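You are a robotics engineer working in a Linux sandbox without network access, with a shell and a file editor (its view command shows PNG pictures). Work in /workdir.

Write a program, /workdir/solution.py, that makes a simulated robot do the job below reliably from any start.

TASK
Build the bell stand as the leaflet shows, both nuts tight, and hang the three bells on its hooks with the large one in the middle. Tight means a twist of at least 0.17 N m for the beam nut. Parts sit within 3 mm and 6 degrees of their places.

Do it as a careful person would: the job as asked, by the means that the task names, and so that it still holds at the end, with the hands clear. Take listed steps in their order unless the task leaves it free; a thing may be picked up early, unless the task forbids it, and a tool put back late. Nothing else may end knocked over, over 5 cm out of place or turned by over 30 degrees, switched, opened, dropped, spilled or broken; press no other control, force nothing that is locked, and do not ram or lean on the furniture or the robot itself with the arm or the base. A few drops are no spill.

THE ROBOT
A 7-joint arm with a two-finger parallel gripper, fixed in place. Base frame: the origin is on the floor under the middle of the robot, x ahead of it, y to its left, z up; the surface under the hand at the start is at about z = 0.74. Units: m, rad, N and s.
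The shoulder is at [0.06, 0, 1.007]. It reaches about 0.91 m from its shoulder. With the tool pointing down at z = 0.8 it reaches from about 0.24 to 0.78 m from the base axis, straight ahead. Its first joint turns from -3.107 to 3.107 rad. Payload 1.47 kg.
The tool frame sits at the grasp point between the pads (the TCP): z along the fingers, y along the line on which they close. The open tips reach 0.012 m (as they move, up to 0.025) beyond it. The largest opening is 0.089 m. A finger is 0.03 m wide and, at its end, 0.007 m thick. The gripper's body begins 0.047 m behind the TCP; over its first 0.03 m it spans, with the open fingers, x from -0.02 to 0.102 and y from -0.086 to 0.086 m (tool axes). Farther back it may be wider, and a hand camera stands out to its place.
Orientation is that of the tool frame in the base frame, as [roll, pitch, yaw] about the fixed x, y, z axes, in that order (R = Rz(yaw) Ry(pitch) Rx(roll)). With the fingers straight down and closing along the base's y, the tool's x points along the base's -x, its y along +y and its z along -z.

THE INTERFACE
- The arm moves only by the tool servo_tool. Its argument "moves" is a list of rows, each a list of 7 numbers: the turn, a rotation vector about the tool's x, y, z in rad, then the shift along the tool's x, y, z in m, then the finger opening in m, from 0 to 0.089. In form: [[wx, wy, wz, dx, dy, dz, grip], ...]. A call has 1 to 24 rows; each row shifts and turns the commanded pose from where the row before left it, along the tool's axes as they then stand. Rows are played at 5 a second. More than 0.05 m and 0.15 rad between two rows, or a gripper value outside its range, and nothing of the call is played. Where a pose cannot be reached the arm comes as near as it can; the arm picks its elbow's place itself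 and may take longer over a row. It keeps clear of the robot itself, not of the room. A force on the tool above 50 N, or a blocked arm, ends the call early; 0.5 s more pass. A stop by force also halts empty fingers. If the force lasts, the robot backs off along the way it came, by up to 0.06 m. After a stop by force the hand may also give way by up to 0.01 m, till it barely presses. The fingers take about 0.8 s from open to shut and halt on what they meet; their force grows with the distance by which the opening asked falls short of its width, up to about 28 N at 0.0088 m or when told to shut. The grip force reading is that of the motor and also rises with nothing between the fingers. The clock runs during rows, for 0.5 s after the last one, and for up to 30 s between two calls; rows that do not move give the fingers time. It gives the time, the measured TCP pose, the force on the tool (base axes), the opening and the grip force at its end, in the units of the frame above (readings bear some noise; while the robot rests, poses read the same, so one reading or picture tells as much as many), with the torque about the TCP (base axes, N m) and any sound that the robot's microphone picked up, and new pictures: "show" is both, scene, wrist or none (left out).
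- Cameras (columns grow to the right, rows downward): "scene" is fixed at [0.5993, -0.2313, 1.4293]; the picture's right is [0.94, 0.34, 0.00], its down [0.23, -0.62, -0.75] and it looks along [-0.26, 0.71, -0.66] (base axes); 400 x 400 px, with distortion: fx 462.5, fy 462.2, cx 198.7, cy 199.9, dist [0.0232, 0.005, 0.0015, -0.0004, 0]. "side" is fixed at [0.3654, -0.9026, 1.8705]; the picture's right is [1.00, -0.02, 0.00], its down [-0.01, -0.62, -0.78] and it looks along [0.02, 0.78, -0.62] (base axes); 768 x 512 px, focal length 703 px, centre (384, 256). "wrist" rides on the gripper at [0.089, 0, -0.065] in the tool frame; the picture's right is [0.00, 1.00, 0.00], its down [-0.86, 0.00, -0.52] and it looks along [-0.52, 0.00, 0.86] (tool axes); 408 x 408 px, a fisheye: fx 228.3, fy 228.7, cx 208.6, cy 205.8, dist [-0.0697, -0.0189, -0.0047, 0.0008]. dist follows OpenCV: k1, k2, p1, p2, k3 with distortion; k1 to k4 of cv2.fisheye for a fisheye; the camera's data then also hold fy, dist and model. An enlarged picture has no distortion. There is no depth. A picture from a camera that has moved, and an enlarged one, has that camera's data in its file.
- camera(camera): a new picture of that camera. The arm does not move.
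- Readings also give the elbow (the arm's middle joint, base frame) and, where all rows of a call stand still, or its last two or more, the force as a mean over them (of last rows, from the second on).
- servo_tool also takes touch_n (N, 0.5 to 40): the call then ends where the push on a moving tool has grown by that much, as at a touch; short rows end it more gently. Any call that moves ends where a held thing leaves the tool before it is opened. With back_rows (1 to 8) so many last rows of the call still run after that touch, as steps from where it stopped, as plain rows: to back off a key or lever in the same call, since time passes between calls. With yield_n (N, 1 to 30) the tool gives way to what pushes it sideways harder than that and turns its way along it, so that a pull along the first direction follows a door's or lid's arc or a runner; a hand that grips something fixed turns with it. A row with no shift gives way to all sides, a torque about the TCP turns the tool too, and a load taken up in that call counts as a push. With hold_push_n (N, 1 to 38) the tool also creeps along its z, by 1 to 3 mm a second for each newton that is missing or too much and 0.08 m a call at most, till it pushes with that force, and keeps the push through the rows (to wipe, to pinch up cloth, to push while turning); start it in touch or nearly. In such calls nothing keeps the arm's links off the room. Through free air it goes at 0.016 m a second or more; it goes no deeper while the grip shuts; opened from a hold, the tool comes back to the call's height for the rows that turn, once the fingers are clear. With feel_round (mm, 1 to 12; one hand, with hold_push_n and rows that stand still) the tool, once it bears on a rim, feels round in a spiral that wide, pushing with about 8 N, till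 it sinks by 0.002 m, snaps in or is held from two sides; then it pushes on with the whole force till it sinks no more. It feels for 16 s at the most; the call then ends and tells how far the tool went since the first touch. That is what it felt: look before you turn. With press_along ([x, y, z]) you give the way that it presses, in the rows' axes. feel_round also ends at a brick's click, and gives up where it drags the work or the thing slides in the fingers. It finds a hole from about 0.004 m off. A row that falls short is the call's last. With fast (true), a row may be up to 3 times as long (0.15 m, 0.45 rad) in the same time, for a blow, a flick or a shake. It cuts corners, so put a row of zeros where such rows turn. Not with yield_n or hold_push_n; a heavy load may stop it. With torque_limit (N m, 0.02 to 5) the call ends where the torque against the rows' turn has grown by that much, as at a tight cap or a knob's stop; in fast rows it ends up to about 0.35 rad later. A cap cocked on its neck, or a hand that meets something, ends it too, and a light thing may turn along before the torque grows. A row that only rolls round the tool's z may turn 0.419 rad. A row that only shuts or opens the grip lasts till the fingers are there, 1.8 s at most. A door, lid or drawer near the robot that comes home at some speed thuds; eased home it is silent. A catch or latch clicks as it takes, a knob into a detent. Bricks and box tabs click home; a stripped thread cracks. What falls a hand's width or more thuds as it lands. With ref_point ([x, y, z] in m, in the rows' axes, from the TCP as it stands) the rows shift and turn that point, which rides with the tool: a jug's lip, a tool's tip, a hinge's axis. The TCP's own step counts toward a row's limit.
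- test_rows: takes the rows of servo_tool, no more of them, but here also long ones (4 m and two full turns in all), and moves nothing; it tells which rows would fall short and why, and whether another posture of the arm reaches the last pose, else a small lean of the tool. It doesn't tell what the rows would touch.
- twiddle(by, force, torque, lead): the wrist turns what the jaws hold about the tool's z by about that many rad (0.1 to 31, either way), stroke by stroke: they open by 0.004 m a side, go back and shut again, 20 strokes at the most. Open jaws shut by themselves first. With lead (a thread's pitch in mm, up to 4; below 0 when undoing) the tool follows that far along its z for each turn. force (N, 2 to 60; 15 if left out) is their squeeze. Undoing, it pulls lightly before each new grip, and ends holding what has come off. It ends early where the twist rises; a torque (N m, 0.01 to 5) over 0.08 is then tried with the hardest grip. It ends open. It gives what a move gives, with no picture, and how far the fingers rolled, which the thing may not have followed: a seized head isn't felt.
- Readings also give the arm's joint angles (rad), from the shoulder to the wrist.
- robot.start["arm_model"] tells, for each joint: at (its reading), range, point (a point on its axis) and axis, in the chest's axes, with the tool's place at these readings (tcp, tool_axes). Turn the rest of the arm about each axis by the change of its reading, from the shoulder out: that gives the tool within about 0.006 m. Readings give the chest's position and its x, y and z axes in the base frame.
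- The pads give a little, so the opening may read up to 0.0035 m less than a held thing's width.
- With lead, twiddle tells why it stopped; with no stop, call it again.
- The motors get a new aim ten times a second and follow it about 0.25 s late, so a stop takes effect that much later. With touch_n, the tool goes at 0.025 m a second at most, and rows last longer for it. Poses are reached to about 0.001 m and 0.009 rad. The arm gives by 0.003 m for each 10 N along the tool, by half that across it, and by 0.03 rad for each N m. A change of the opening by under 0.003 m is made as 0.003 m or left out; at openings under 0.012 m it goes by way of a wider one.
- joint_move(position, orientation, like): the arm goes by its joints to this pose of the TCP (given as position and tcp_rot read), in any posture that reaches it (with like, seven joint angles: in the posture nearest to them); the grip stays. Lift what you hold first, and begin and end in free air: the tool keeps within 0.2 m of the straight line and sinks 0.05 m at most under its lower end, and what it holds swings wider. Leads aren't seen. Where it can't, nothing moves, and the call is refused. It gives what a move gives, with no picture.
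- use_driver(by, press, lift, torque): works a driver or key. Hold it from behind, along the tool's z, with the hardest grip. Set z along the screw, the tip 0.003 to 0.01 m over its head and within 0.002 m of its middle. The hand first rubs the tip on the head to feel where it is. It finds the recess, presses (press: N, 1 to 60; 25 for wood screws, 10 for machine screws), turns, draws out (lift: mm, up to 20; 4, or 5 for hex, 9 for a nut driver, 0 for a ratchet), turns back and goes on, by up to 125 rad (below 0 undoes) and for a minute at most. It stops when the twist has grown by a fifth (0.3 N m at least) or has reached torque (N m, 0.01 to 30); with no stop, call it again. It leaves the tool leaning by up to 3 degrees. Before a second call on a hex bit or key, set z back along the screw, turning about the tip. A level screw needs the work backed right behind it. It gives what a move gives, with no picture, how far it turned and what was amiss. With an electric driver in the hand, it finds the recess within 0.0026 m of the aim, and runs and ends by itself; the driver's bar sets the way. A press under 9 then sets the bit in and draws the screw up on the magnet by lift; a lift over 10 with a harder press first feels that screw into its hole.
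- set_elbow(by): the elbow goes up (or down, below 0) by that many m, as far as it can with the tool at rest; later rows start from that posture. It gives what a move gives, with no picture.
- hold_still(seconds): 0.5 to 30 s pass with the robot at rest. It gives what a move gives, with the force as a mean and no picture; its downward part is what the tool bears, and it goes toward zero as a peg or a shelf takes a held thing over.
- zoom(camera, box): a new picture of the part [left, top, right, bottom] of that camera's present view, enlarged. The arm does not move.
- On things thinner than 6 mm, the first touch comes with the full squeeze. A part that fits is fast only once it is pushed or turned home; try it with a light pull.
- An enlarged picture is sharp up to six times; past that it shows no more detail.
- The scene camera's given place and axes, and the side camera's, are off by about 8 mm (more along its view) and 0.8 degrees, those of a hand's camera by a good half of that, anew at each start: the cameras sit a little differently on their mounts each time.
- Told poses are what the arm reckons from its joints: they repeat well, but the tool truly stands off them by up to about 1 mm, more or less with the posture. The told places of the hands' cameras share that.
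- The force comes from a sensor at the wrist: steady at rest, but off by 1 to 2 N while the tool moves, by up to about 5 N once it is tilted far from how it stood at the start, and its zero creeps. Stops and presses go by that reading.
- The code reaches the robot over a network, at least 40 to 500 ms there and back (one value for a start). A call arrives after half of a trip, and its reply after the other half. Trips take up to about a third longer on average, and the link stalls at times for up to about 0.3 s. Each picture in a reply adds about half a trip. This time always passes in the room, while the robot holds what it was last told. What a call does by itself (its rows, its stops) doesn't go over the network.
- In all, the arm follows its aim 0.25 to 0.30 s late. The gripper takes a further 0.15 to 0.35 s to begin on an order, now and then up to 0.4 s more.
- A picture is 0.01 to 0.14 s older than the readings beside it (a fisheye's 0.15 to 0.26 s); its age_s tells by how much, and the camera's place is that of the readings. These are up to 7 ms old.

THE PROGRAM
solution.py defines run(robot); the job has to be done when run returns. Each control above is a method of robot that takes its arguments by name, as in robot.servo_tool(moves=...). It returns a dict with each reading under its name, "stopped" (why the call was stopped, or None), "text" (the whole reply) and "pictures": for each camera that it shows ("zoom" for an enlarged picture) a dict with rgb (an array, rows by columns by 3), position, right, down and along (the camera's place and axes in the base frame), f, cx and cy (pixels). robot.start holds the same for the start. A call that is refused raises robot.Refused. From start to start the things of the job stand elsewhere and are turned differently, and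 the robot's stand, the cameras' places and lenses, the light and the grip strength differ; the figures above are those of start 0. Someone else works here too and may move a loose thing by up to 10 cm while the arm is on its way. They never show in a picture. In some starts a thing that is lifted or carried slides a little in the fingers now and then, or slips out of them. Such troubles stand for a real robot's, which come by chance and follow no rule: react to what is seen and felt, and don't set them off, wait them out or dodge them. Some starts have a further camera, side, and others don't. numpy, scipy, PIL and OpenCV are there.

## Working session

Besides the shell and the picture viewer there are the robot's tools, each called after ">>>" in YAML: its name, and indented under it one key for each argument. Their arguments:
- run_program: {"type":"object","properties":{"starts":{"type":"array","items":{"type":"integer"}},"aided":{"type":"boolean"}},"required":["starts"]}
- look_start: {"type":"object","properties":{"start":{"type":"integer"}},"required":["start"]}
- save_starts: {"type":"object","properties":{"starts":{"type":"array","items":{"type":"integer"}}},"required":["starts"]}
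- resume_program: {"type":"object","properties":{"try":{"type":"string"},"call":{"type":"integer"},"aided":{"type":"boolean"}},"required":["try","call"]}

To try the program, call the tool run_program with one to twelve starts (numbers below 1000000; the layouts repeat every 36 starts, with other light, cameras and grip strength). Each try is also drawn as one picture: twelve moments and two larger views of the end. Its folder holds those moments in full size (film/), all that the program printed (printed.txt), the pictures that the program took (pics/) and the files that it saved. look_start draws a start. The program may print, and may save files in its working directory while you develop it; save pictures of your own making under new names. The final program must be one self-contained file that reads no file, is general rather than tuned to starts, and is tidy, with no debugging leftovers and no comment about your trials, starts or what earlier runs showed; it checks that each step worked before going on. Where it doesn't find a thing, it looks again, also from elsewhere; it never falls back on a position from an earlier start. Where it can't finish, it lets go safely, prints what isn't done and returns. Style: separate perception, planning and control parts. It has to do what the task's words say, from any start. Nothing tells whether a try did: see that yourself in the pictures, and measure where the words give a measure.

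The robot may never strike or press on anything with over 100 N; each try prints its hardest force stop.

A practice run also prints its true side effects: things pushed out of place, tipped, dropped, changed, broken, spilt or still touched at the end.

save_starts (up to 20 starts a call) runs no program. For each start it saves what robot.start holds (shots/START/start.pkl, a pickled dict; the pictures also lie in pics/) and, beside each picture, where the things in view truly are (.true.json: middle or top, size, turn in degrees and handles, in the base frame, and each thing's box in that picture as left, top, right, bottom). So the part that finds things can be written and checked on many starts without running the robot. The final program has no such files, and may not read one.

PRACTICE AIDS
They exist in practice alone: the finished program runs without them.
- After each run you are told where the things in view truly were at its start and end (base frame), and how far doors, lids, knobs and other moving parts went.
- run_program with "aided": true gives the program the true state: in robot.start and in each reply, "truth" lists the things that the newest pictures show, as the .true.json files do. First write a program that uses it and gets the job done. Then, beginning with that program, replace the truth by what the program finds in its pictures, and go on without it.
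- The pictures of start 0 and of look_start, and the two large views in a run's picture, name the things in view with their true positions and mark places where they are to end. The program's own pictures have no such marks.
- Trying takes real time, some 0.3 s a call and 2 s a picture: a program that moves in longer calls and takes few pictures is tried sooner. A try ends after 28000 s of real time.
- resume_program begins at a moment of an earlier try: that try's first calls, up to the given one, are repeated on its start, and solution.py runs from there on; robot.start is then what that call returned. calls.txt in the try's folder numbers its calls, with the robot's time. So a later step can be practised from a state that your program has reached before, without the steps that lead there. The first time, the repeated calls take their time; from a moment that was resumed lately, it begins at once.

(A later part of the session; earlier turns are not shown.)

```bash
cd /workdir && cat src/40_planning.py
```

```text
# ======================================================================================
# Planning
# ======================================================================================

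Grasp = namedtuple("Grasp", "grip width opening cost drag")  # grip: the part in the tool frame
Move = namedtuple("Move", "grasp goal seat cost")  # with no seat, the goal is on the table

BACK_OFF = shift(-0.07 * Z)  # from a grasp to where the hand comes in from and leaves to
LIFT = shift(0.02 * Z)
TRAVEL_ROOM = 15 * MM
CAMERA = np.array([0.089, 0, -0.065])
NUT_OPENING = 39 * MM
NUT_GRIP = shift((fingertip(25 * MM) + 2.5 * MM) * Z) @ spin(np.pi * Y)  # upright, on the tool's axis


class Arm:
    """The arm's kinematics. Postures are planned with the elbow up, well within the limits."""

    LOW = np.array([-2.4, -0.85, -0.1, 0.6, -2.4, -1.2, -2.85])
    HIGH = np.array([1.9, 1.7, 0.1, 3.08, 2.4, 2.5, 2.85])
    EASY_LOW = np.array([-2.0, -0.3, -0.1, 0.95, -1.6, -0.8, -2.1])
    EASY_HIGH = np.array([1.7, 1.4, 0.1, 2.6, 1.6, 2.1, 2.1])

    def __init__(self, start):
        model = start["arm_model"]
        chest = frame(np.array(start["chest axes"]).T, start["chest position"])
        self.rest, self.points = np.array(model["at"]), apply(chest, model["point"])
        self.axes = np.array([unit(chest[:3, :3] @ axis) for axis in model["axis"]])
        axes = Rotation.from_matrix(np.array(model["tool_axes"]).T).as_matrix()
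        self.tool = chest @ frame(axes, model["tcp"])
        self.shoulder = self.points[0]
        self.home = self.solve([hand_pose(self.shoulder + (0.42, 0, 0.12), 0)])[0][0]

    def forward(self, joints):
        """For each row of joint angles the tool's pose, and the joints' points and axes."""
        moved = np.tile(np.eye(4), (len(joints), 1, 1))
        step, points, axes = moved.copy(), [], []
        for point, axis, angles in zip(self.points, self.axes, (joints - self.rest).T):
            points.append(moved[:, :3, :3] @ point + moved[:, :3, 3])
            axes.append(moved[:, :3, :3] @ axis)
            step[:, :3, :3] = Rotation.from_rotvec(np.outer(angles, axis)).as_matrix()
            step[:, :3, 3] = point - step[:, :3, :3] @ point
            moved = moved @ step
        return moved @ self.tool, np.stack(points, 1), np.stack(axes, 1)

    def solve(self, tools):
        """For each tool pose a posture and its strain, which is infinite where there is none."""
        tools = np.asarray(tools).reshape(-1, 4, 4)
        wrists = tools[:, :3, 3] - 0.22 * tools[:, :3, 2] - self.shoulder
        joints = np.tile([0, 0.1, 0, 1.7, 0, 1.1, 0], (len(tools), 1))
        joints[:, 0] = np.arctan2(wrists[:, 1], wrists[:, 0])
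        joints[:, 6] = wrap(joints[:, 0] - np.arctan2(tools[:, 1, 0] + tools[:, 0, 1],
                                                      tools[:, 0, 0] - tools[:, 1, 1]))
        strain = np.full(len(tools), np.inf)
        active = np.flatnonzero(np.linalg.norm(wrists, axis=1) < 0.76)
        for _ in range(22):
            if not len(active):
                break
            now, points, axes = self.forward(joints[active])
            turn = Rotation.from_matrix(tools[active, :3, :3] @ now[:, :3, :3].swapaxes(1, 2))
            miss = np.hstack([tools[active, :3, 3] - now[:, :3, 3], 0.3 * turn.as_rotvec()])
            slopes = np.dstack([np.cross(axes, now[:, None, :3, 3] - points), 0.3 * axes])
            slopes[:, 2] = 0
            normal = slopes.swapaxes(1, 2) @ slopes + 1e-4 * np.eye(6)
            step = (slopes @ np.linalg.solve(normal, miss[..., None]))[..., 0]
            joints[active] += step / np.maximum(np.abs(step).max(1, keepdims=True) / 0.4, 1)
            done = np.linalg.norm(miss, axis=1) < 0.2 * MM
            if done.any():
                strain[active[done]] = 1e-3 / np.linalg.eigvalsh(normal[done])[:, 0]
            active = active[~done]
        joints[:, 6] = wrap(joints[:, 6])
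        within = ((joints > self.LOW) & (joints < self.HIGH)).all(1) & (strain < 3)
        strain += 3 * np.maximum(self.EASY_LOW - joints, joints - self.EASY_HIGH).clip(0).sum(1)
        return joints, np.where(within, strain, np.inf)

    def links(self, joints):
        """Centres and radii of spheres round the forearm and the wrist."""
        tools, points, _ = self.forward(joints)
        elbow, wrist, flange = points[:, 3], points[:, 5], points[:, 6]
        centres = [elbow + share * (wrist - elbow) for share in (0.2, 0.4, 0.6, 0.8, 1)]
        centres += [flange + depth * tools[:, :3, 2] for depth in (-0.09, -0.05, -0.01)]
        return np.stack(centres, 1), np.array([0.08, 0.075, 0.07, 0.075, 0.08, 0.058, 0.052, 0.046])


def in_steps(postures):
    """The postures after the first, with more between them where a joint has far to go."""
    longest = np.array([1.2, 1, 1, 1, 1.6, 1.6, 2.4])
    return [posture for a, b in zip(postures, postures[1:])
            for posture in np.linspace(a, b, int((np.abs(b - a) / longest).max()) + 2)[1:]]


def box_gap(points, boxes):
    """The least distance between points and boxes, up to 5 cm."""
    points = points[((points > boxes.min((0, 1)) - 0.05) & (points < boxes.max((0, 1)) + 0.05)).all(1)]
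    outside = np.maximum(boxes[:, 0] - points[:, None], points[:, None] - boxes[:, 1]).clip(0)
    return np.sqrt((outside ** 2).sum(2).min(initial=0.05 ** 2))


def table_room(tools, opening, table):
    """For each tool pose, the room to spare between the hand and the table."""
    heights = tools[:, 2, :3] @ hand_points(opening)[:128].T + tools[:, 2, 3:] - table
    return np.minimum(heights[:, :16].min(1) - 1 * MM, heights[:, 96:].min(1) - 5 * MM)


MAP_CELL, MAP_HALF = 5 * MM, 220
MAP = np.moveaxis(np.mgrid[-MAP_HALF:MAP_HALF + 1, -MAP_HALF:MAP_HALF + 1, :1][..., 0], 0, -1) * MAP_CELL


def map_cells(points):
    """The indices of points in a map of the table."""
    cells = np.round(points[..., :2] / MAP_CELL).astype(int).clip(-MAP_HALF, MAP_HALF) + MAP_HALF
    return cells[..., 0], cells[..., 1]


class Room:
    """How much room the robot and its load have, beyond the least gap that each thing needs."""

    def __init__(self, scene, arm, without=None):
        self.arm, self.table, self.leaflet = arm, scene.table, leaflet_solid(scene.leaflet)
        self.leaflet_pose, self.wall, self.ground = scene.leaflet, inverse(scene.wall)[0], scene.ground
        self.stand, self.loose = (
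            cKDTree(np.vstack([part.points for part in group if part is not without] + [-Z]))
            for group in (scene.stand(), scene.loose()))

    def heights(self):
        """A map of how high things stand over the table."""
        local = apply(inverse(self.leaflet_pose), MAP)
        under = (np.abs(local[..., 1]) < LEAFLET_WIDTH / 2) & (local[..., 0] < LEAFLET_DEPTH)
        heights = under * np.clip(local[..., 0] / LEAFLET_LEAN, 0, 1) * LEAFLET_HEIGHT
        points = np.vstack([self.stand.data, self.loose.data])
        np.maximum.at(heights, map_cells(points), points[:, 2] - self.table)
        return np.where(MAP @ self.wall[:3] + self.wall[3] > 0, 1.0, heights)

    def inland(self):
        """A map of how far the table is known to reach round each point."""
        return 0.02 - self.ground.distance(MAP + self.table * Z)

    def free_map(self):
        free = (self.inland > 0) & (self.heights < 1 * MM)
        return cv2.distanceTransform(free.astype(np.uint8), cv2.DIST_L2, 5) * MAP_CELL

    def free_round(self, points):
        """How far the bare table reaches round each point."""
        return self.free_map[map_cells(points)]

    def fixtures(self, points, radii=0.0):
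        to_wall = -(points @ self.wall[:3] + self.wall[3])
        return (np.minimum(self.leaflet.distance(points), to_wall) - radii).min() - 8 * MM

    def for_load(self, points, seating=False):
        trees = [self.loose] if seating else [self.loose, self.stand]
        gap = min(tree.query(points, distance_upper_bound=0.05)[0].min() for tree in trees)
        return min(gap - 4 * MM, self.fixtures(points))

    def along(self, tools, joints, opening, load=None, seating=False, least=0.0):
        """The least room at some tool poses. The load is points in the tool frame."""
        room = table_room(tools, opening, self.table).min()
        if room < least:
            return room
        room, boxes = 0.03, hand_boxes(opening)
        spheres, radii = self.arm.links(joints)
        for tool, centres in zip(tools, spheres):
            room = min(room, self.fixtures(apply(tool, hand_points(opening))),
                       self.fixtures(centres, radii), (centres[:, 2] - radii).min() - self.table)
            for tree, gap in ((self.stand, 2 * MM), (self.loose, 4 * MM)):
                room = min(room, box_gap(apply(inverse(tool), tree.data), boxes) - gap,
                           (tree.query(centres, distance_upper_bound=0.12)[0] - radii).min() - gap)
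            if load is not None:
                room = min(room, self.for_load(apply(tool, load), seating))
            if room < least:
                break
        return room

    def through(self, stops, opening, load=None, seating=False):
        """The least room on straight ways through some tool poses; below 0 if out of reach."""
        tools = np.array(list(straight_way(stops, 15 * MM, 0.12)))
        joints, strain = self.arm.solve(tools)
        if not np.isfinite(strain).all() or np.abs(np.diff(joints, axis=0)).max(initial=0) > 0.5:
            return -1.0
        return self.along(tools, joints, opening, load, seating)


def pad_on(point, bearing, lean, width, depth, aside=0.0):
    """The tool with a point between its pads, so deep behind their tips and aside along x."""
    return hand_pose(point, bearing, lean) @ shift([-aside, 0, depth - fingertip(width)])


def standing_grasps(part):
    """(tool, width, cost, drag) for a part that stands on its foot."""
    kind, yaw = part.kind, azimuth(part.pose[:3, 0])
    all_round, both_ways = np.arange(0, 360, 15) * DEG, (yaw, yaw + np.pi)
    if kind == "pillar":
        head = apply(part.pose, 0.101 * Z)
        for bearing, lean in itertools.product(all_round, np.array([0, 15, 30, 45]) * DEG):
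            yield pad_on(head, bearing, lean, 19 * MM, 25 * MM), 19 * MM, 2 * lean, False
    elif kind == "nut":
        for bearing in all_round:
            yield hand_pose(part.pose[:3, 3], bearing) @ shift(-NUT_GRIP[:3, 3]), 25 * MM, 0, False
        for bearing, lean in itertools.product(all_round, np.array([25, 45]) * DEG):
            yield rest_tips(hand_pose(part.pose[:3, 3], bearing, lean), 25 * MM, part), 25 * MM, 2, False
    elif kind in BELLS:
        ring, depth = apply(part.pose, RING_HEIGHT[kind] * Z), (14 if kind == BELLS[0] else 10) * MM
        for bearing, lean in itertools.product(both_ways, np.array([-20, -10, 10, 20, 35]) * DEG):
            tool = pad_on(ring, bearing + np.pi / 2, lean, 26 * MM, depth, 2 * MM * np.sign(lean))
            yield tool, 26 * MM, 2 * abs(lean), False
    elif kind == "beam":
        for bearing, lean in itertools.product(both_ways, np.array([0, 15, 30, 45, 55]) * DEG):
            tool = rest_tips(hand_pose(part.pose[:3, 3], bearing, lean), 4 * MM, part, 12 * MM)
            yield tool, 4 * MM, 3 * lean, False
            for x in (-85 * MM, 85 * MM):
                tool = hand_pose(apply(part.pose, x * X), bearing, lean)
                yield rest_tips(tool, 18 * MM, part), 18 * MM, 1 + lean, True
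            for x in (-HOOK_SPACING, 0, HOOK_SPACING):
                tool = hand_pose(apply(part.pose, [x, -35 * MM, 0]), bearing + np.pi / 2, lean)
                yield rest_tips(tool, 5 * MM, part), 5 * MM, 2 + lean + 10 * abs(x), True


def rest_tips(tool, width, part, height=1.5 * MM):
    """Shift a tool so that its pads are over where its TCP was, their tips just above a part's foot."""
    tips = np.array([(x, 0, fingertip(width)) for x in (-15 * MM, 15 * MM)]) @ tool[:3, :3].T
    low = tips[tips[:, 2].argmin()]
    anchor = tips.mean(0) + min(1, 2.5 * np.hypot(*tool[:2, 2])) * (low - tips.mean(0))
    return shift([-anchor[0], -anchor[1], part.bottom + height - tool[2, 3] - low[2]]) @ tool


WAISTS = {"pillar": (45, 21), "nut": (11, 25), "small bell": (18, 29), "large bell": (22, 38)}


def lying_grasps(part):
    """(tool, width, cost, drag) for a part on its side: across its waist, or end to end."""
    height, width = np.array(WAISTS[part.kind]) * MM
    axis = part.pose[:3, 2]
    toward_foot = azimuth(-axis)
    for way, lean in itertools.product((0, np.pi), np.array([-30, -15, 0, 15, 30, 45, 60]) * DEG):
        tool = rest_tips(hand_pose(apply(part.pose, height * Z), toward_foot + way, lean), width, part)
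        tips = apply(inverse(part.pose) @ tool, [(x * MM, 0, fingertip(width)) for x in (-15, 15)])
        if tool[:3, 2] @ axis < -0.1:
            tool = shift(max(2 * MM - tips[:, 2].min(), 0) * unit(axis * (1, 1, 0))) @ tool
        yield tool, width, abs(lean), False
    if part.kind == "nut":
        for way, skew, lean in itertools.product((-90, 90), (0, -20, 20), (0, 20, 35, 50)):
            tool = hand_pose(part.centre, toward_foot + (way + skew) * DEG, lean * DEG)
            yield rest_tips(tool, 34 * MM, part), 34 * MM, 2 + (lean + 4 * abs(skew)) * DEG, True


class Planner:
    """Finds the moves that bring a part to its seat, and ways for the arm between them."""

    def __init__(self, scene, arm):
        self.scene, self.arm = scene, arm
        self.attempt, self.shunned = None, []  # tool poses: the one being tried, and those that failed

    def shun_attempt(self):
        if self.attempt is not None:
            self.shunned.append(self.attempt)
        self.attempt = None

    def solve(self, tools):
        """Postures and costs for tool poses; those that have failed before cost more."""
        postures, strains = self.arm.solve(tools)
        for shunned in self.shunned:
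            strains += 1.5 * np.array([near(shunned, tool, 0.02, 25 * DEG) for tool in tools])
        return postures, strains

    def next_move(self, parts, seats, joints):
        """The part to take next and the first move of its shortest route to one of the seats."""
        for count in (1, 2, 3):
            found = []
            for part in parts:
                room = Room(self.scene, self.arm, part)
                grasps = self.grasps(part, joints)
                fitting = [seat for seat in seats if seat.kind == part.kind]
                move = self.route(part, grasps, fitting, count, room)
                if move:
                    found.append((part, move))
            if found:
                return min(found, key=lambda entry: entry[1].cost)
        raise Trouble(f"no way was found to move the {parts[0].kind}")

    def onward(self, grasp, seats, direct):
        """The best move for the held part as it lies in the hand; if not direct, to the table."""
        part, room = self.scene.held, Room(self.scene, self.arm)
        for count, ahead in [(1, seats)] * direct + [(2, seats), (3, seats), (2, []), (3, [])]:
            move = self.route(part, [grasp], ahead, count, room)
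            if move:
                return move
        raise Trouble(f"no place was found for the {part.kind}")

    def grasps(self, part, joints=None):
        """The grasps on a part that are in reach, the easiest first."""
        options = list((standing_grasps if part.upright else lying_grasps)(part))
        postures, strains = self.solve([option[0] for option in options])
        if joints is not None:
            strains += 0.4 * np.abs(postures - joints).max(1)
        grasps = [Grasp(inverse(tool) @ part.pose, width, round(width + 14 * MM, 3), cost + strain, drag)
                  for (tool, width, cost, drag), strain in zip(options, strains) if strain < np.inf]
        return sorted(grasps, key=lambda grasp: grasp.cost)

    def route(self, part, grasps, seats, count, room, wanted=4):
        """The first move of a route of so many moves to one of the seats, or None."""
        moves, looks_ahead = [], 60 if wanted > 1 else 6
        for grasp in grasps:
            if len(moves) == wanted or looks_ahead <= 0 or any(move.cost < grasp.cost for move in moves):
                break
            if count == 1:
                options = self.seat_moves(part, grasp, seats, room)
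                if not options:
                    continue
            elif (rest := self.rest_for(part, grasp, count == 2)) is None:
                continue
            spare = 0.03 if part is self.scene.held else self.pick_room(part, grasp, room)
            if spare < 0:
                continue
            for move in (options if count == 1 else self.table_moves(part, grasp, rest, room))[:30]:
                least = min(spare, self.place_room(part, move, room))
                if least < 0:
                    continue
                cost = move.cost + 1.5 * max(1 - least / (12 * MM), 0)
                if count > 1 and seats:
                    there, looks_ahead = Part(part.kind, self.at_rest(move.goal)), looks_ahead - 1
                    later = self.route(there, self.grasps(there), seats, count - 1, room, 1)
                    if later is None and looks_ahead > 0:
                        continue
                    if later is None:
                        break
                    cost += later.cost
                moves.append(move._replace(cost=cost))
                break
        return min(moves, key=lambda move: move.cost, default=None)

    def at_rest(self, pose):
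        """Where a part settles that is let go on the table."""
        if pose[2, 2] < np.cos(20 * DEG):
            return pose
        return frame(tipped(pose, 0)[:3, :3], [*pose[:2, 3], self.scene.table])

    def ranked(self, grasp, goals, seats, costs):
        """Moves to those goals that are in reach, the cheapest first."""
        costs = grasp.cost + np.array(costs) + self.solve(np.array(goals) @ inverse(grasp.grip))[1]
        return [Move(grasp, goals[k], seats[k], costs[k]) for k in np.argsort(costs) if costs[k] < np.inf]

    def seat_moves(self, part, grasp, seats, room):
        """Moves to the seats, in each way that the part fits them."""
        coaxial = grasp.grip[2, 2] < -np.cos(4 * DEG) and np.linalg.norm(grasp.grip[:2, 3]) < 3 * MM
        if grasp.drag or (part.kind == "nut" and not coaxial):
            return []
        turns = np.arange(0, 360, 15 if part.kind in ("pillar", "nut") else 180) * DEG
        options = [(self.scene.seat_pose(seat) @ spin(turn * Z), seat) for seat in seats for turn in turns]
        goals, seats = zip(*options)
        costs = [self.hook_cost(goal, room) if part.kind == "beam" else 0.0 for goal in goals]
        return self.ranked(grasp, goals, seats, costs)

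    def hook_cost(self, beam, room):
        """How hard it will be to get at the hooks of a beam that is put on this way round."""
        stops = [hand_pose(apply(beam, ring + x * X), azimuth(beam[:3, 1]) + way, lean)
                 for x in (-HOOK_SPACING, HOOK_SPACING) for way, lean in ((0, 0.2), (np.pi, -0.2))
                 for ring in RING_PATH[[0, -1]]]
        strains = self.arm.solve(stops)[1]
        cramped = [room.fixtures(apply(stop, hand_points(0.04))) < 0.02 for stop in stops]
        worst = (strains + 3 * np.array(cramped)).reshape(2, 2, 2).max(2).min(1).max()
        return 2 * min(worst, 10) + 0.5 * (beam[:3, 1] @ self.scene.leaflet[:3, 0] < 0)

    def rest_for(self, part, grasp, stand_up):
        """The pose over the origin in which a grasp can set a part down, or None."""
        if part.upright or (stand_up and part.kind == "pillar"):
            tips = [0]
        elif stand_up:
            tips = [0, 12 * DEG] + [24 * DEG] * (part.kind in BELLS)
        else:
            tips = [part.shape.tips[1]]
        for tip in [] if grasp.drag and stand_up and not part.upright else tips:
            rest = Part(part.kind, tipped(part.pose, tip))
            pose = shift([*-rest.centre[:2], self.scene.table - rest.bottom]) @ rest.pose
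            if table_room((pose @ inverse(grasp.grip))[None], grasp.opening, self.scene.table)[0] > 0:
                return pose
        return None

    def table_moves(self, part, grasp, rest, room):
        """Moves that set a part down on the bare table: for each turn, to a few spots."""
        steps = np.arange(-14, 15) * 0.025
        spots = part.centre * (1, 1, 0) + np.array(list(itertools.product(steps, steps, [0])))
        spots = spots[room.free_round(spots) > 0.02]
        reach = np.linalg.norm((spots - self.arm.shoulder)[:, :2], axis=1)
        spot_costs = (np.linalg.norm((spots - part.centre)[:, :2], axis=1) * (8 if grasp.drag else 3)
                      + 15 * np.maximum(np.abs(reach - 0.53) - 0.11, 0))
        tilt_cost = 1.0 if np.cos(20 * DEG) < rest[2, 2] < np.cos(2 * DEG) else 0.0
        goals, costs = [], []
        for turn in (np.arange(-60, 61, 15) if grasp.drag else np.arange(-180, 180, 30)) * DEG:
            turned = spin(turn * Z) @ rest
            free = room.free_round(spots[:, None] + apply(turned, part.shape.points[::12])).min(1)
            total = np.where(free > 0.014, spot_costs + 2.5 * np.maximum(1 - free / 0.07, 0), np.inf)
            for _ in range(4):
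                if total.min(initial=np.inf) < np.inf:
                    best = total.argmin()
                    goals.append(shift(spots[best]) @ turned)
                    costs.append(total[best] + tilt_cost + 0.15 * abs(turn))
                    total += 1.5 * (np.linalg.norm(spots - spots[best], axis=1) < 0.1)
                    total[best] = np.inf
        return self.ranked(grasp, goals, [None] * len(goals), costs) if goals else []

    def pick_room(self, part, grasp, room):
        """The least room while the hand comes in to a grasp and lifts the part."""
        if box_gap(apply(grasp.grip, part.shape.points), hand_boxes(grasp.opening)) < 1 * MM:
            return -1.0
        tool = part.pose @ inverse(grasp.grip)
        return room.through([tool @ BACK_OFF, tool] + ([] if grasp.drag else [LIFT @ tool]), grasp.opening)

    def way_to_goal(self, part, move):
        """The tool's poses on the last stretch of a move."""
        tool = move.goal @ inverse(move.grasp.grip)
        if move.grasp.drag:
            return [part.pose @ inverse(move.grasp.grip), tool]
        return [shift(offset) @ tool for offset in self.scene.way_in(move.seat)] if move.seat else [
            LIFT @ tool, tool]

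    def place_room(self, part, move, room):
        """The least room while the part goes to its goal and the hand leaves it."""
        grasp, stops = move.grasp, self.way_to_goal(part, move)
        load = apply(grasp.grip, part.shape.points[::3])
        least = room.through(stops, round(grasp.width, 3), load, move.seat is not None)
        if least >= 0:
            least = min(least, room.through([stops[-1], stops[-1] @ BACK_OFF], grasp.opening))
        return least

    def nut_grasp(self, nut, joints):
        """The tool's pose round a nut that is on its rod."""
        room = Room(self.scene, self.arm, nut)
        for grasp in self.grasps(nut, joints):
            if grasp.grip[2, 2] < -np.cos(2 * DEG) and self.pick_room(nut, grasp, room) > -2 * MM:
                return nut.pose @ inverse(grasp.grip)
        raise Trouble(f"the {nut.seat.name} is out of reach")

    def viewpoints(self, point, distance, joints):
        """Poses high over the table from which the camera looks at a point, the nearest first."""
        scene, room = self.scene, Room(self.scene, self.arm)
        sight = spin(-22 * DEG * Y)[:3, 2]
        tools = np.array([hand_pose(point, bearing * DEG, lean * DEG) @ shift(-distance * sight - CAMERA)
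                          for bearing in range(0, 360, 30) for lean in (-12, 5, 22, 40)])
        postures, strains = self.arm.solve(tools)
        costs = strains + np.abs(postures - joints).max(1)
        high = table_room(tools, OPEN, scene.table) > 0.17
        return [tools[k] for k in np.argsort(costs) if costs[k] < np.inf and high[k]
                and room.along(tools[[k]], postures[[k]], OPEN, self.load()) >= TRAVEL_ROOM
                and not room.leaflet.hides(apply(tools[k], CAMERA), point[None])[0]]

    def load(self):
        scene = self.scene
        return apply(scene.grip, scene.held.shape.points[::3]) if scene.held else None

    def low_way(self, start, goal, opening):
        """Tool poses that carry the load low over the table and well inside its edge, or None.

        The hand has made its turn before the last third of the way, where it may have to rise.
        """
        scene, room, load = self.scene, Room(self.scene, self.arm), self.load()
        (first, last), strains = self.arm.solve([start, goal])
        if not np.isfinite(strains).all():
            return None
        shares = np.linspace(0, 1, 40)
        tools = self.arm.forward(first + np.outer(np.minimum(1.5 * shares, 1), last - first))[0]
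        centre = apply(scene.grip, scene.held.shape.centre)
        tools[:, :3, 3] = -tools[:, :3, :3] @ centre
        cloud = np.array([apply(tool, np.vstack([load, hand_points(opening)])) for tool in tools])
        foot = cloud[:, :len(load), 2].min(1)
        wrists = tools[:, :3, 3] - 0.22 * tools[:, :3, 2] - self.arm.shoulder
        relief = cv2.dilate(room.heights, cv2.getStructuringElement(cv2.MORPH_ELLIPSE, (7, 7)))
        a, b = apply(start, centre), apply(goal, centre)

        def course(vias):
            route = np.column_stack([np.interp(3 * shares, range(4), [a[k], *vias[:, k], b[k]])
                                     for k in range(3)])
            needs = (relief[map_cells(cloud + route[:, None])] - cloud[..., 2]).max(1)
            route[:, 2] = scene.table + 12 * MM + maximum_filter1d(needs, 3)
            return np.vstack([a, route, b])

        def risk(vias):
            route = course(vias)
            steps, route = np.linalg.norm(np.diff(route, axis=0), axis=1) + 1 * MM, route[1:-1]
            fall = route[:, 2] + foot - scene.table
            edge = np.clip(1 - room.inland[map_cells(route)] / 0.1, 0, None)
            beyond = np.abs(np.linalg.norm(route + wrists, axis=1) - 0.49) - 0.19
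            return (steps[1:] + steps[:-1]) @ (1 + fall / 0.02 * (1 + 2 * edge) + 200 * beyond.clip(0))

        random, vias, options = np.random.default_rng(0), np.linspace(a, b, 4)[1:3], []
        for spread in (0.0, 0.12, 0.06, 0.03):
            tries = vias + spread * random.normal(size=(100 if spread else 1, 2, 3))
            vias = min([vias, *tries], key=risk)
            options.insert(0, vias)
        for vias in options:
            stops = [start]
            for point, tool in zip(course(vias)[1:-1], tools):
                if not near(stops[-1], shift(point) @ tool, 12 * MM, 0.07):
                    stops.append(shift(point) @ tool)
            if room.through(stops + [goal], opening, load) > -1 * MM:
                return stops[1:] + [goal]
        return None

    def escapes(self, joints):
        """Chains of postures that lead from one up and away from the table."""
        tool = self.arm.forward(joints[None])[0][0]
        inward, raised = unit((self.arm.shoulder - tool[:3, 3]) * (1, 1, 0)), []
        for rise in (0.06, 0.12, 0.18):
            postures, strains = self.arm.solve([shift(rise * (Z + slope * inward)) @ tool
                                                for slope in (0, 0.4, 0.8, -0.4)])
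            raised += list(postures[strains < np.inf][:1])
        home = np.array([joints[0], *self.arm.home[1:6], np.clip(joints[6], -2.4, 2.4)])
        chains = [[]] + [[posture] for posture in raised] + [[(joints + home) / 2], [home]]
        return chains + [[posture, home] for posture in raised[-1:]]

    def path(self, joints, tool, opening):
        """The postures through which joint moves take the tool clear to a pose."""
        postures, strains = self.arm.solve([tool])
        if strains[0] == np.inf:
            raise Trouble("a pose is out of reach")
        room, load, goal = Room(self.scene, self.arm), self.load(), postures[0]

        def room_at(postures, least=-1.0):
            tools = self.arm.forward(postures)[0]
            sinks = tools[:, 2, 3].min() < tools[[0, -1], 2, 3].min() - 0.03
            return -1.0 if sinks else room.along(tools, postures, opening, load, least=least)

        @functools.lru_cache(None)
        def room_between(a, b):
            count = int(np.abs(np.subtract(a, b)) @ (30, 35, 15, 25, 12, 12, 6)) + 2
            return room_at(np.linspace(a, b, count), min(most, 0))

        most = min(TRAVEL_ROOM, room_at(joints[None]) - 2 * MM, room_at(goal[None]) - 2 * MM)
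        options = sorted(([joints, *out, *back[::-1], goal]
                          for out, back in itertools.product(self.escapes(joints), self.escapes(goal))),
                         key=lambda stops: np.abs(np.diff(stops, axis=0)).sum() + len(stops))
        for need, stops in itertools.product(np.minimum([most, 8 * MM, 3 * MM], most), options):
            if all(room_between(tuple(a), tuple(b)) >= need for a, b in zip(stops, stops[1:])):
                return in_steps(stops)
        raise Trouble("no clear path was found")
```

```bash
cd /workdir && cat src/50_control.py src/60_job.py
```

```text
# ======================================================================================
# Control
# ======================================================================================

class Hand:
    """Moves the tool and the fingers, and keeps their latest readings."""

    def __init__(self, robot):
        self.robot, self.reading = robot, robot.start
        self.aim, self.opening = self.pose, OPEN  # what the arm and the fingers were last told
        self.settled = True

    @property
    def pose(self):
        return frame(Rotation.from_euler("xyz", self.reading["tcp_rot"]).as_matrix(),
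                     self.reading["position"])

    @property
    def joints(self):
        return np.array(self.reading["joint angles"])

    @property
    def width(self):
        return self.reading["gripper_width"]

    @property
    def empty(self):
        return self.opening > 0 or self.width < 1.5 * MM

    def call(self, control, **arguments):
        """Run one of the robot's controls. Returns whether it went to its end."""
        try:
            self.reading = getattr(self.robot, control)(**arguments)
        except self.robot.Refused as refusal:
            raise Trouble(f"{control} was refused: {refusal}") from None
        self.settled = control == "hold_still"
        if self.reading["stopped"]:
            self.aim = self.pose
        return not self.reading["stopped"]

    def settle(self):
        if not self.settled:
            self.call("hold_still", seconds=0.5)

    def line(self, stops, pace=0.02, **guard):
        """Go straight from stop to stop, by pace a row. Returns whether nothing ended that early."""
        poses = list(straight_way([self.aim, *stops], pace, min(6 * pace, 0.14)))
        steps = [inverse(a) @ b for a, b in zip(poses, poses[1:])]
        rows = [[*Rotation.from_matrix(step[:3, :3]).as_rotvec().tolist(), *step[:3, 3].tolist(),
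                 self.opening] for step in steps]
        for first in range(0, len(rows), 24):
            self.aim = poses[min(first + 24, len(rows))]
            if not self.call("servo_tool", moves=rows[first:first + 24], **guard):
                return False
        return True

    def go(self, stops, pace=0.02):
        """Go straight from stop to stop through free air."""
        if not self.line(stops, pace):
            raise Trouble(f"the arm stopped: {self.reading['stopped']}")

    def feel(self, stops, force=4.0):
        """Go slowly through some stops. Returns whether that was done with no touch."""
        return self.line(stops, 5 * MM, touch_n=force)

    def feel_round(self, reach=5 * MM):
        """Press what is held down lightly, and circle till its hole has found the rod."""
        self.call("servo_tool", moves=[[0, 0, 0, 0, 0, 0, self.opening]] * 3, hold_push_n=8.0,
                  feel_round=reach / MM, press_along=(-self.pose[2, :3]).tolist())
        self.aim = self.pose

    def trim(self, tool, points):
        """Take out what the arm misses a pose by sideways, as it shows at some points of the tool."""
        for _ in range(2):
            self.settle()
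            misses = apply(tool, points) - apply(self.pose, points)
            if np.linalg.norm(misses[:, :2], axis=1).max() < 0.6 * MM:
                break
            self.go([blend(self.aim, tool @ inverse(self.pose) @ self.aim, 0.7)])

    def swing(self, tool, joints):
        """Go by the joints to a pose, in the given posture."""
        orientation = Rotation.from_matrix(tool[:3, :3]).as_euler("xyz")
        if not self.call("joint_move", position=tool[:3, 3].tolist(),
                         orientation=orientation.tolist(), like=joints.tolist()):
            raise Trouble(f"the arm stopped: {self.reading['stopped']}")
        self.aim = tool

    def fingers(self, opening):
        if opening != self.opening:
            self.opening = float(opening)
            self.call("servo_tool", moves=[[0, 0, 0, 0, 0, 0, self.opening]] * 3)

    def screw(self, angle, torque, pitch=0.0):
        """Turn what is between the fingers, stroke by stroke, up to an angle or a torque.

        Returns whether the torque was reached.
        """
        lead = {"lead": pitch / MM} if pitch else {}
        while angle > 0.2:
            free = self.call("twiddle", by=float(min(angle, 30)), torque=torque, **lead)
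            self.aim, self.opening = self.pose, self.width
            if not free and ("twist" in self.reading["stopped"] or "too hard" in self.reading["stopped"]):
                return True
            if not free:
                raise Trouble(f"the turning stopped: {self.reading['stopped']}")
            angle -= max(self.reading["fingers rolled"], 1.0)
        return False
# ======================================================================================
# The job
# ======================================================================================

MOST_STEPS, MOST_SETBACKS = 120, 30
SNUG, TIGHT, FULL_TWIST = 0.08, 0.18, 0.35  # N m


class Job:
    """Goes through the leaflet's steps, and checks each before it begins the next."""

    def __init__(self, robot):
        self.scene, self.hand, self.arm = Scene(), Hand(robot), Arm(robot.start)
        self.eyes, self.planner = Eyes(robot, self.hand, self.scene), Planner(self.scene, self.arm)
        self.move = None  # what is being done with the part in the hand
        self.tries = 0  # how often it has been offered to its seat
        self.way_out = []  # poses that lead from a tight place back to free air
        self.last_seen = None  # where a missing part was

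    # ---- getting about

    def travel(self, tool, opening=None):
        """Go to a pose in free air on a clear path; an empty hand arrives so far open."""
        hand = self.hand
        if opening is not None and opening < hand.opening:
            hand.fingers(opening)
        widest = round(max(hand.width, opening or 0), 3)
        if self.scene.held and (stops := self.planner.low_way(hand.aim, tool, widest)):
            hand.go(stops)
        else:
            self.follow(self.planner.path(hand.joints, tool, widest), tool)
        if opening is not None:
            hand.fingers(opening)

    def follow(self, postures, tool):
        for pose, joints in zip([*self.arm.forward(np.array(postures))[0][:-1], tool], postures):
            self.hand.swing(pose, joints)

    def lookouts(self, bearings):
        """Go from pose to pose high over the table, for a wide view on each bearing."""
        for bearing in np.array(bearings) * DEG:
            tool = hand_pose(self.arm.shoulder + 0.47 * heading(bearing) + 0.075 * Z, bearing, 28 * DEG)
            if self.scene.leaflet is None:
                self.follow(in_steps([self.hand.joints, self.arm.solve([tool])[0][0]]), tool)
            else:
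                self.travel(tool, OPEN)
            yield

    def looks_at(self, point, count, distance=0.3):
        """Go to poses from which the camera sees a point, each from another side."""
        options, chosen = self.planner.viewpoints(point, distance, self.hand.joints), []
        while options and len(chosen) < count:
            chosen.append(max(options, key=lambda tool: min(
                (np.linalg.norm(turn_between(tool, other) * (2, 2, 1)) for other in chosen), default=0)))
            self.travel(chosen[-1], OPEN)
            yield

    # ---- finding the things

    def survey(self):
        """Find the leaflet and the base, calibrate the camera on the base, and find the parts."""
        hand, eyes, scene = self.hand, self.eyes, self.scene
        if scene.leaflet is None:
            hand.go([shift(max(scene.table + 0.35 - hand.pose[2, 3], 0) * Z) @ hand.pose], 0.04)
        views = []
        for bearings in ([85, 55, 25, -5], [-30, 10, 40, 70, 100]):
            views += [eyes.view() for _ in self.lookouts(bearings)]
            if eyes.size_up(views):
                break
        else:
            raise Trouble("the leaflet or the base was not found")
        base = scene.first("base")
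        closer = [eyes.view(base.points[::10], 0.02) for _ in self.looks_at(base.centre - 0.03 * Z, 6, 0.33)]
        if not eyes.calibrate(closer):
            raise Trouble("the camera could not be calibrated")
        scene.leaflet = find_leaflet(views, scene.table)
        scene.wall = find_wall(views, scene.leaflet)
        self.search()
        scene.mark_ground()

    def search(self):
        """Look round where a part was last seen, then over the whole table, till none is missing."""
        scene = self.scene
        looks = [self.lookouts([-5, 25, 55, 85, 100, 70, 40, 10, -30]),
                 self.looks_at(scene.first("base").pose[:3, 3], 4)]
        if self.last_seen is not None:
            looks.insert(0, self.looks_at(np.array([*self.last_seen[:2], scene.table]), 3))
        for _ in itertools.chain(*looks):
            self.eyes.scan()
            if not scene.missing():
                break
        self.last_seen = None

    def lose(self, part):
        """Strike a part off the list of those whose places are known."""
        self.last_seen = part.centre
        self.scene.parts.remove(part)

    def find_again(self, part, search):
        """Measure where a part rests now, or look round for it."""
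        if not self.eyes.locate(part, search):
            self.lose(part)
            self.eyes.scan()

    # ---- taking a part

    def fetch(self, seats):
        """Take up the next part for one of the seats, or slide it nearer."""
        part, self.move = self.come_to(seats)
        self.pick(part, self.move.grasp)
        if self.move.grasp.drag:
            self.slide(part)

    def come_to(self, seats):
        """Bring the hand before the part to take next, and measure that part from there."""
        scene, kinds = self.scene, {seat.kind for seat in seats}
        for _ in range(5):
            if scene.missing():
                self.search()
            parts = [part for part in scene.loose() if part.kind in kinds]
            if not parts:
                raise Trouble(f"no {seats[0].kind} was found")
            part, move = self.planner.next_move(parts, seats, self.hand.joints)
            before, known = part.pose, len(scene.parts)
            self.planner.attempt = before @ inverse(move.grasp.grip)
            self.travel(self.planner.attempt @ BACK_OFF, move.grasp.opening)
            self.eyes.scan()
            if part in scene.parts:
                self.find_again(part, 6 * MM)
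            if (part in scene.parts and len(scene.parts) >= known
                    and near(before, part.pose, 12 * MM, 15 * DEG)
                    and self.planner.pick_room(part, move.grasp, Room(scene, self.arm, part)) > -1 * MM):
                return part, move
        raise Trouble(f"the hand did not get to a {seats[0].kind}")

    def reach_in(self, tool):
        """Bring the open fingers gently round something."""
        self.way_out = [tool @ BACK_OFF]
        self.hand.go([tool @ blend(np.eye(4), BACK_OFF, 0.65)])
        if not self.hand.feel([tool]):
            raise Trouble("the fingers met something on their way in")

    def pick(self, part, grasp):
        hand, scene = self.hand, self.scene
        self.reach_in(part.pose @ inverse(grasp.grip))
        hand.fingers(0.0)
        if hand.empty or not -6 * MM < hand.width - grasp.width < 3 * MM:
            raise Trouble(f"the fingers missed the {part.kind}")
        scene.held, scene.grip, self.tries = part, grasp.grip, 0
        self.way_out = [LIFT @ hand.aim]

    def let_go(self, opening):
        """Open the fingers and back the hand off."""
        hand, scene = self.hand, self.scene
        if scene.held:
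            scene.held.pose, scene.held = hand.pose @ scene.grip, None
        hand.fingers(opening)
        self.way_out = [hand.aim @ BACK_OFF]
        self.back_out()

    def back_out(self):
        """Leave a tight place; only a firm hold on the hand stops that."""
        stops, self.way_out = self.way_out, []
        if stops and not self.hand.feel(stops, 12.0):
            self.way_out = stops[-1:]
            raise Trouble("the hand was held back")

    def slide(self, part):
        tool = self.move.goal @ inverse(self.scene.grip)
        self.hand.go([shift(1 * MM * Z) @ pose for pose in (self.hand.aim, tool)] + [tool], 0.01)
        self.let_go(self.move.grasp.opening)
        self.find_again(part, 15 * MM)

    # ---- placing a part

    def deliver(self, seats):
        """Bring the part in the hand to its seat, or to the table for a better grasp."""
        part = self.scene.held
        self.back_out()
        self.carry(part, [seat for seat in seats if seat.kind == part.kind])
        if self.move.seat is None:
            return self.put_down(part)
        self.tries += 1
        (self.hang if part.kind in BELLS else self.lower_on_rods)(part)
        self.let_go(self.move.grasp.opening)
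        part.seat = self.move.seat
        part.pose = shift(THREAD * (part.kind == "nut") * Z) @ self.move.goal
        self.confirm(part)

    def check_grip(self):
        part = self.scene.held
        if self.hand.empty or not self.eyes.check_grip():
            raise Trouble(f"the {part.kind} is not in the hand as it was")
        self.move = self.move._replace(grasp=self.move.grasp._replace(grip=self.scene.grip))

    def carry(self, part, seats):
        """Bring the part before its goal, and measure both from there."""
        scene, eyes, planner = self.scene, self.eyes, self.planner
        base = scene.first("base")
        self.check_grip()
        stale = self.move.goal is None
        for _ in range(4):
            if stale or planner.place_room(part, self.move, Room(scene, self.arm)) < -1 * MM:
                self.move, stale = planner.onward(self.move.grasp, seats, self.tries < 3), False
            before, stops = base.pose, planner.way_to_goal(part, self.move)
            planner.attempt = stops[-1]
            self.travel(stops[0])
            eyes.scan()
            if self.move.seat:
                if not eyes.check_stand():
                    raise Trouble("the stand is not where it was")
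                self.move = self.move._replace(goal=base.pose @ inverse(before) @ self.move.goal)
            self.check_grip()
            if (planner.place_room(part, self.move, Room(scene, self.arm)) > -1 * MM
                    and near(stops[0], planner.way_to_goal(part, self.move)[0], 10 * MM, 8 * DEG)):
                return
        raise Trouble(f"the {part.kind} did not get to its place")

    def put_down(self, part):
        tool = self.move.goal @ inverse(self.scene.grip)
        self.way_out = [LIFT @ tool]
        self.hand.go([shift(0.015 * Z) @ tool])
        self.hand.feel([shift(-0.7 * MM * Z) @ tool], 3.0)
        self.let_go(self.move.grasp.opening)
        part.pose = self.planner.at_rest(part.pose)
        self.find_again(part, 10 * MM)

    def short_of_goal(self):
        """How far the held part is above its goal."""
        self.hand.settle()
        if self.hand.empty:
            raise Trouble(f"the {self.scene.held.kind} has left the hand")
        return (self.hand.pose @ self.scene.grip)[2, 3] - self.move.goal[2, 3]

    def lower_on_rods(self, part):
        """Lower a pillar or the beam over the rods till it bears, or start a nut on its thread."""
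        hand, hover = self.hand, self.planner.way_to_goal(part, self.move)[0]
        holes = [(x, 0, 0) for x in (-ROD_OFFSET, ROD_OFFSET)] if part.kind == "beam" else [(0, 0, 0)]
        entry = shift(-8 * MM * Z) @ hover
        hand.go([hover, entry], 5 * MM)
        hand.trim(entry, apply(self.scene.grip, holes))
        self.way_out = [hover]
        for _ in range(4):
            hand.feel([shift(-(self.short_of_goal() + 4 * MM) * Z) @ hand.aim], 5.0)
            if self.start_thread() if part.kind == "nut" else self.short_of_goal() < 2.5 * MM:
                return
            hand.feel_round()
        raise Trouble(f"the {part.kind} did not go onto its rod")

    def start_thread(self):
        """Turn the nut onto the rod's tip. Returns whether it then stands a light pull."""
        hand = self.hand
        if self.short_of_goal() > THREAD + 1.4 * MM:
            return False
        turn = np.clip(2.6 - hand.joints[6], 0, 1.5)
        start = hand.aim
        hand.go([start @ spin(turn * Z) @ shift(turn / (2 * np.pi) * PITCH * Z)])
        caught = not hand.line([shift(3 * MM * Z) @ hand.aim], 0.5 * MM, touch_n=3.0)
        if not caught:
            hand.go([shift(3 * MM * Z) @ start])
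            hand.feel([shift(-2 * MM * Z) @ start])
        return caught

    def hang(self, part):
        """Pass a bell's ring over its hook and lower it into the hook's dip."""
        hand, stops = self.hand, self.planner.way_to_goal(part, self.move)
        hand.go([stops[0], blend(stops[0], stops[1], 0.5)])
        for k in range(1, len(stops)):
            self.way_out = stops[:k][::-1]
            if not hand.feel([stops[k]], 3.0) and not near(hand.pose, stops[-1], 3.5 * MM, 5 * DEG):
                raise Trouble(f"the {part.kind} met something on its way to the hook")
        self.short_of_goal()

    def tighten(self, nut):
        """Run a started nut down to the beam and twist it as hard as the fingers can."""
        hand, scene = self.hand, self.scene
        tool = self.planner.nut_grasp(nut, hand.joints)
        self.travel(tool @ BACK_OFF, NUT_OPENING)
        self.confirm(nut)
        tool = shift(nut.pose[:3, 3] - (tool @ NUT_GRIP)[:3, 3]) @ tool
        self.travel(tool @ BACK_OFF, NUT_OPENING)
        self.reach_in(tool)
        gap = nut.pose[2, 3] - scene.seat_pose(nut.seat)[2, 3]
        firm = False
        if hand.screw(2 * np.pi * (gap + 1.2 * MM) / PITCH, SNUG, PITCH):
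            for _ in range(3):
                hand.screw(7.0, FULL_TWIST)
                if firm := hand.screw(0.8, TIGHT):
                    break
        nut.pose = shift((hand.pose[2, 3] - tool[2, 3]) * Z) @ nut.pose
        self.let_go(NUT_OPENING)
        self.confirm(nut)
        nut.tight = firm and nut.pose[2, 3] - scene.seat_pose(nut.seat)[2, 3] < 1.5 * MM
        if not nut.tight:
            raise Trouble(f"the {nut.seat.name} is not tight yet")

    # ---- checking

    def confirm(self, part):
        """Make sure that a part is in its seat, by looks from other sides if need be."""
        for _ in itertools.chain([None], self.looks_at(part.centre, 4, 0.22)):
            if self.eyes.check_seat(part):
                return
        self.lose(part)
        raise Trouble(f"the {part.seat.name} is not in its place")

    def inspect(self):
        """Look the finished stand over."""
        beam = self.scene.first("beam")
        for _ in self.looks_at(apply(beam.pose, [0, -0.03, -0.03]), 1):
            self.eyes.check_stand()
        for seat in itertools.chain(*STEPS[2:]):
            self.confirm(self.scene.in_seat(seat))

    # ---- the whole

    def step(self):
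        """Do the next thing that is due. Returns whether the job is done."""
        scene = self.scene
        seats = scene.open_seats()
        if scene.ground is None:
            self.survey()
        elif scene.held:
            self.deliver(seats)
        elif scene.slack_nuts():
            self.tighten(scene.slack_nuts()[0])
        elif seats:
            self.fetch(seats)
        else:
            self.inspect()
            return True
        return False

    def recover(self):
        """After a setback, get the hand back to free air with what it still holds."""
        hand, scene = self.hand, self.scene
        self.planner.shun_attempt()
        hand.settle()
        if scene.held and hand.empty:
            scene.held.pose = hand.pose @ scene.grip
            self.lose(scene.held)
            scene.held = None
            self.way_out = self.way_out or [hand.pose @ BACK_OFF]
        if scene.held:
            self.move = self.move._replace(goal=None)
        elif hand.opening == 0:
            hand.fingers(max(self.move.grasp.opening, hand.width + 8 * MM))
        self.back_out()

    def withdraw(self):
        """Leave the table, with the hand open and high."""
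        self.back_out()
        for _ in self.lookouts([np.clip(self.hand.joints[0] / DEG, -30, 90)]):
            pass

    def run(self):
        setbacks, shaken = 0, False
        for _ in range(MOST_STEPS):
            try:
                if shaken:
                    self.recover()
                shaken = False
                if self.step():
                    break
            except Trouble as trouble:
                print(f"Setback: {trouble}.")
                setbacks, shaken = setbacks + 1, True
                if setbacks > MOST_SETBACKS:
                    break
        self.withdraw()
        left = self.scene.undone()
        print("Not done: " + ", ".join(left) + "." if left else "The stand is built and the bells hang.")


def run(robot):
    Job(robot).run()
```

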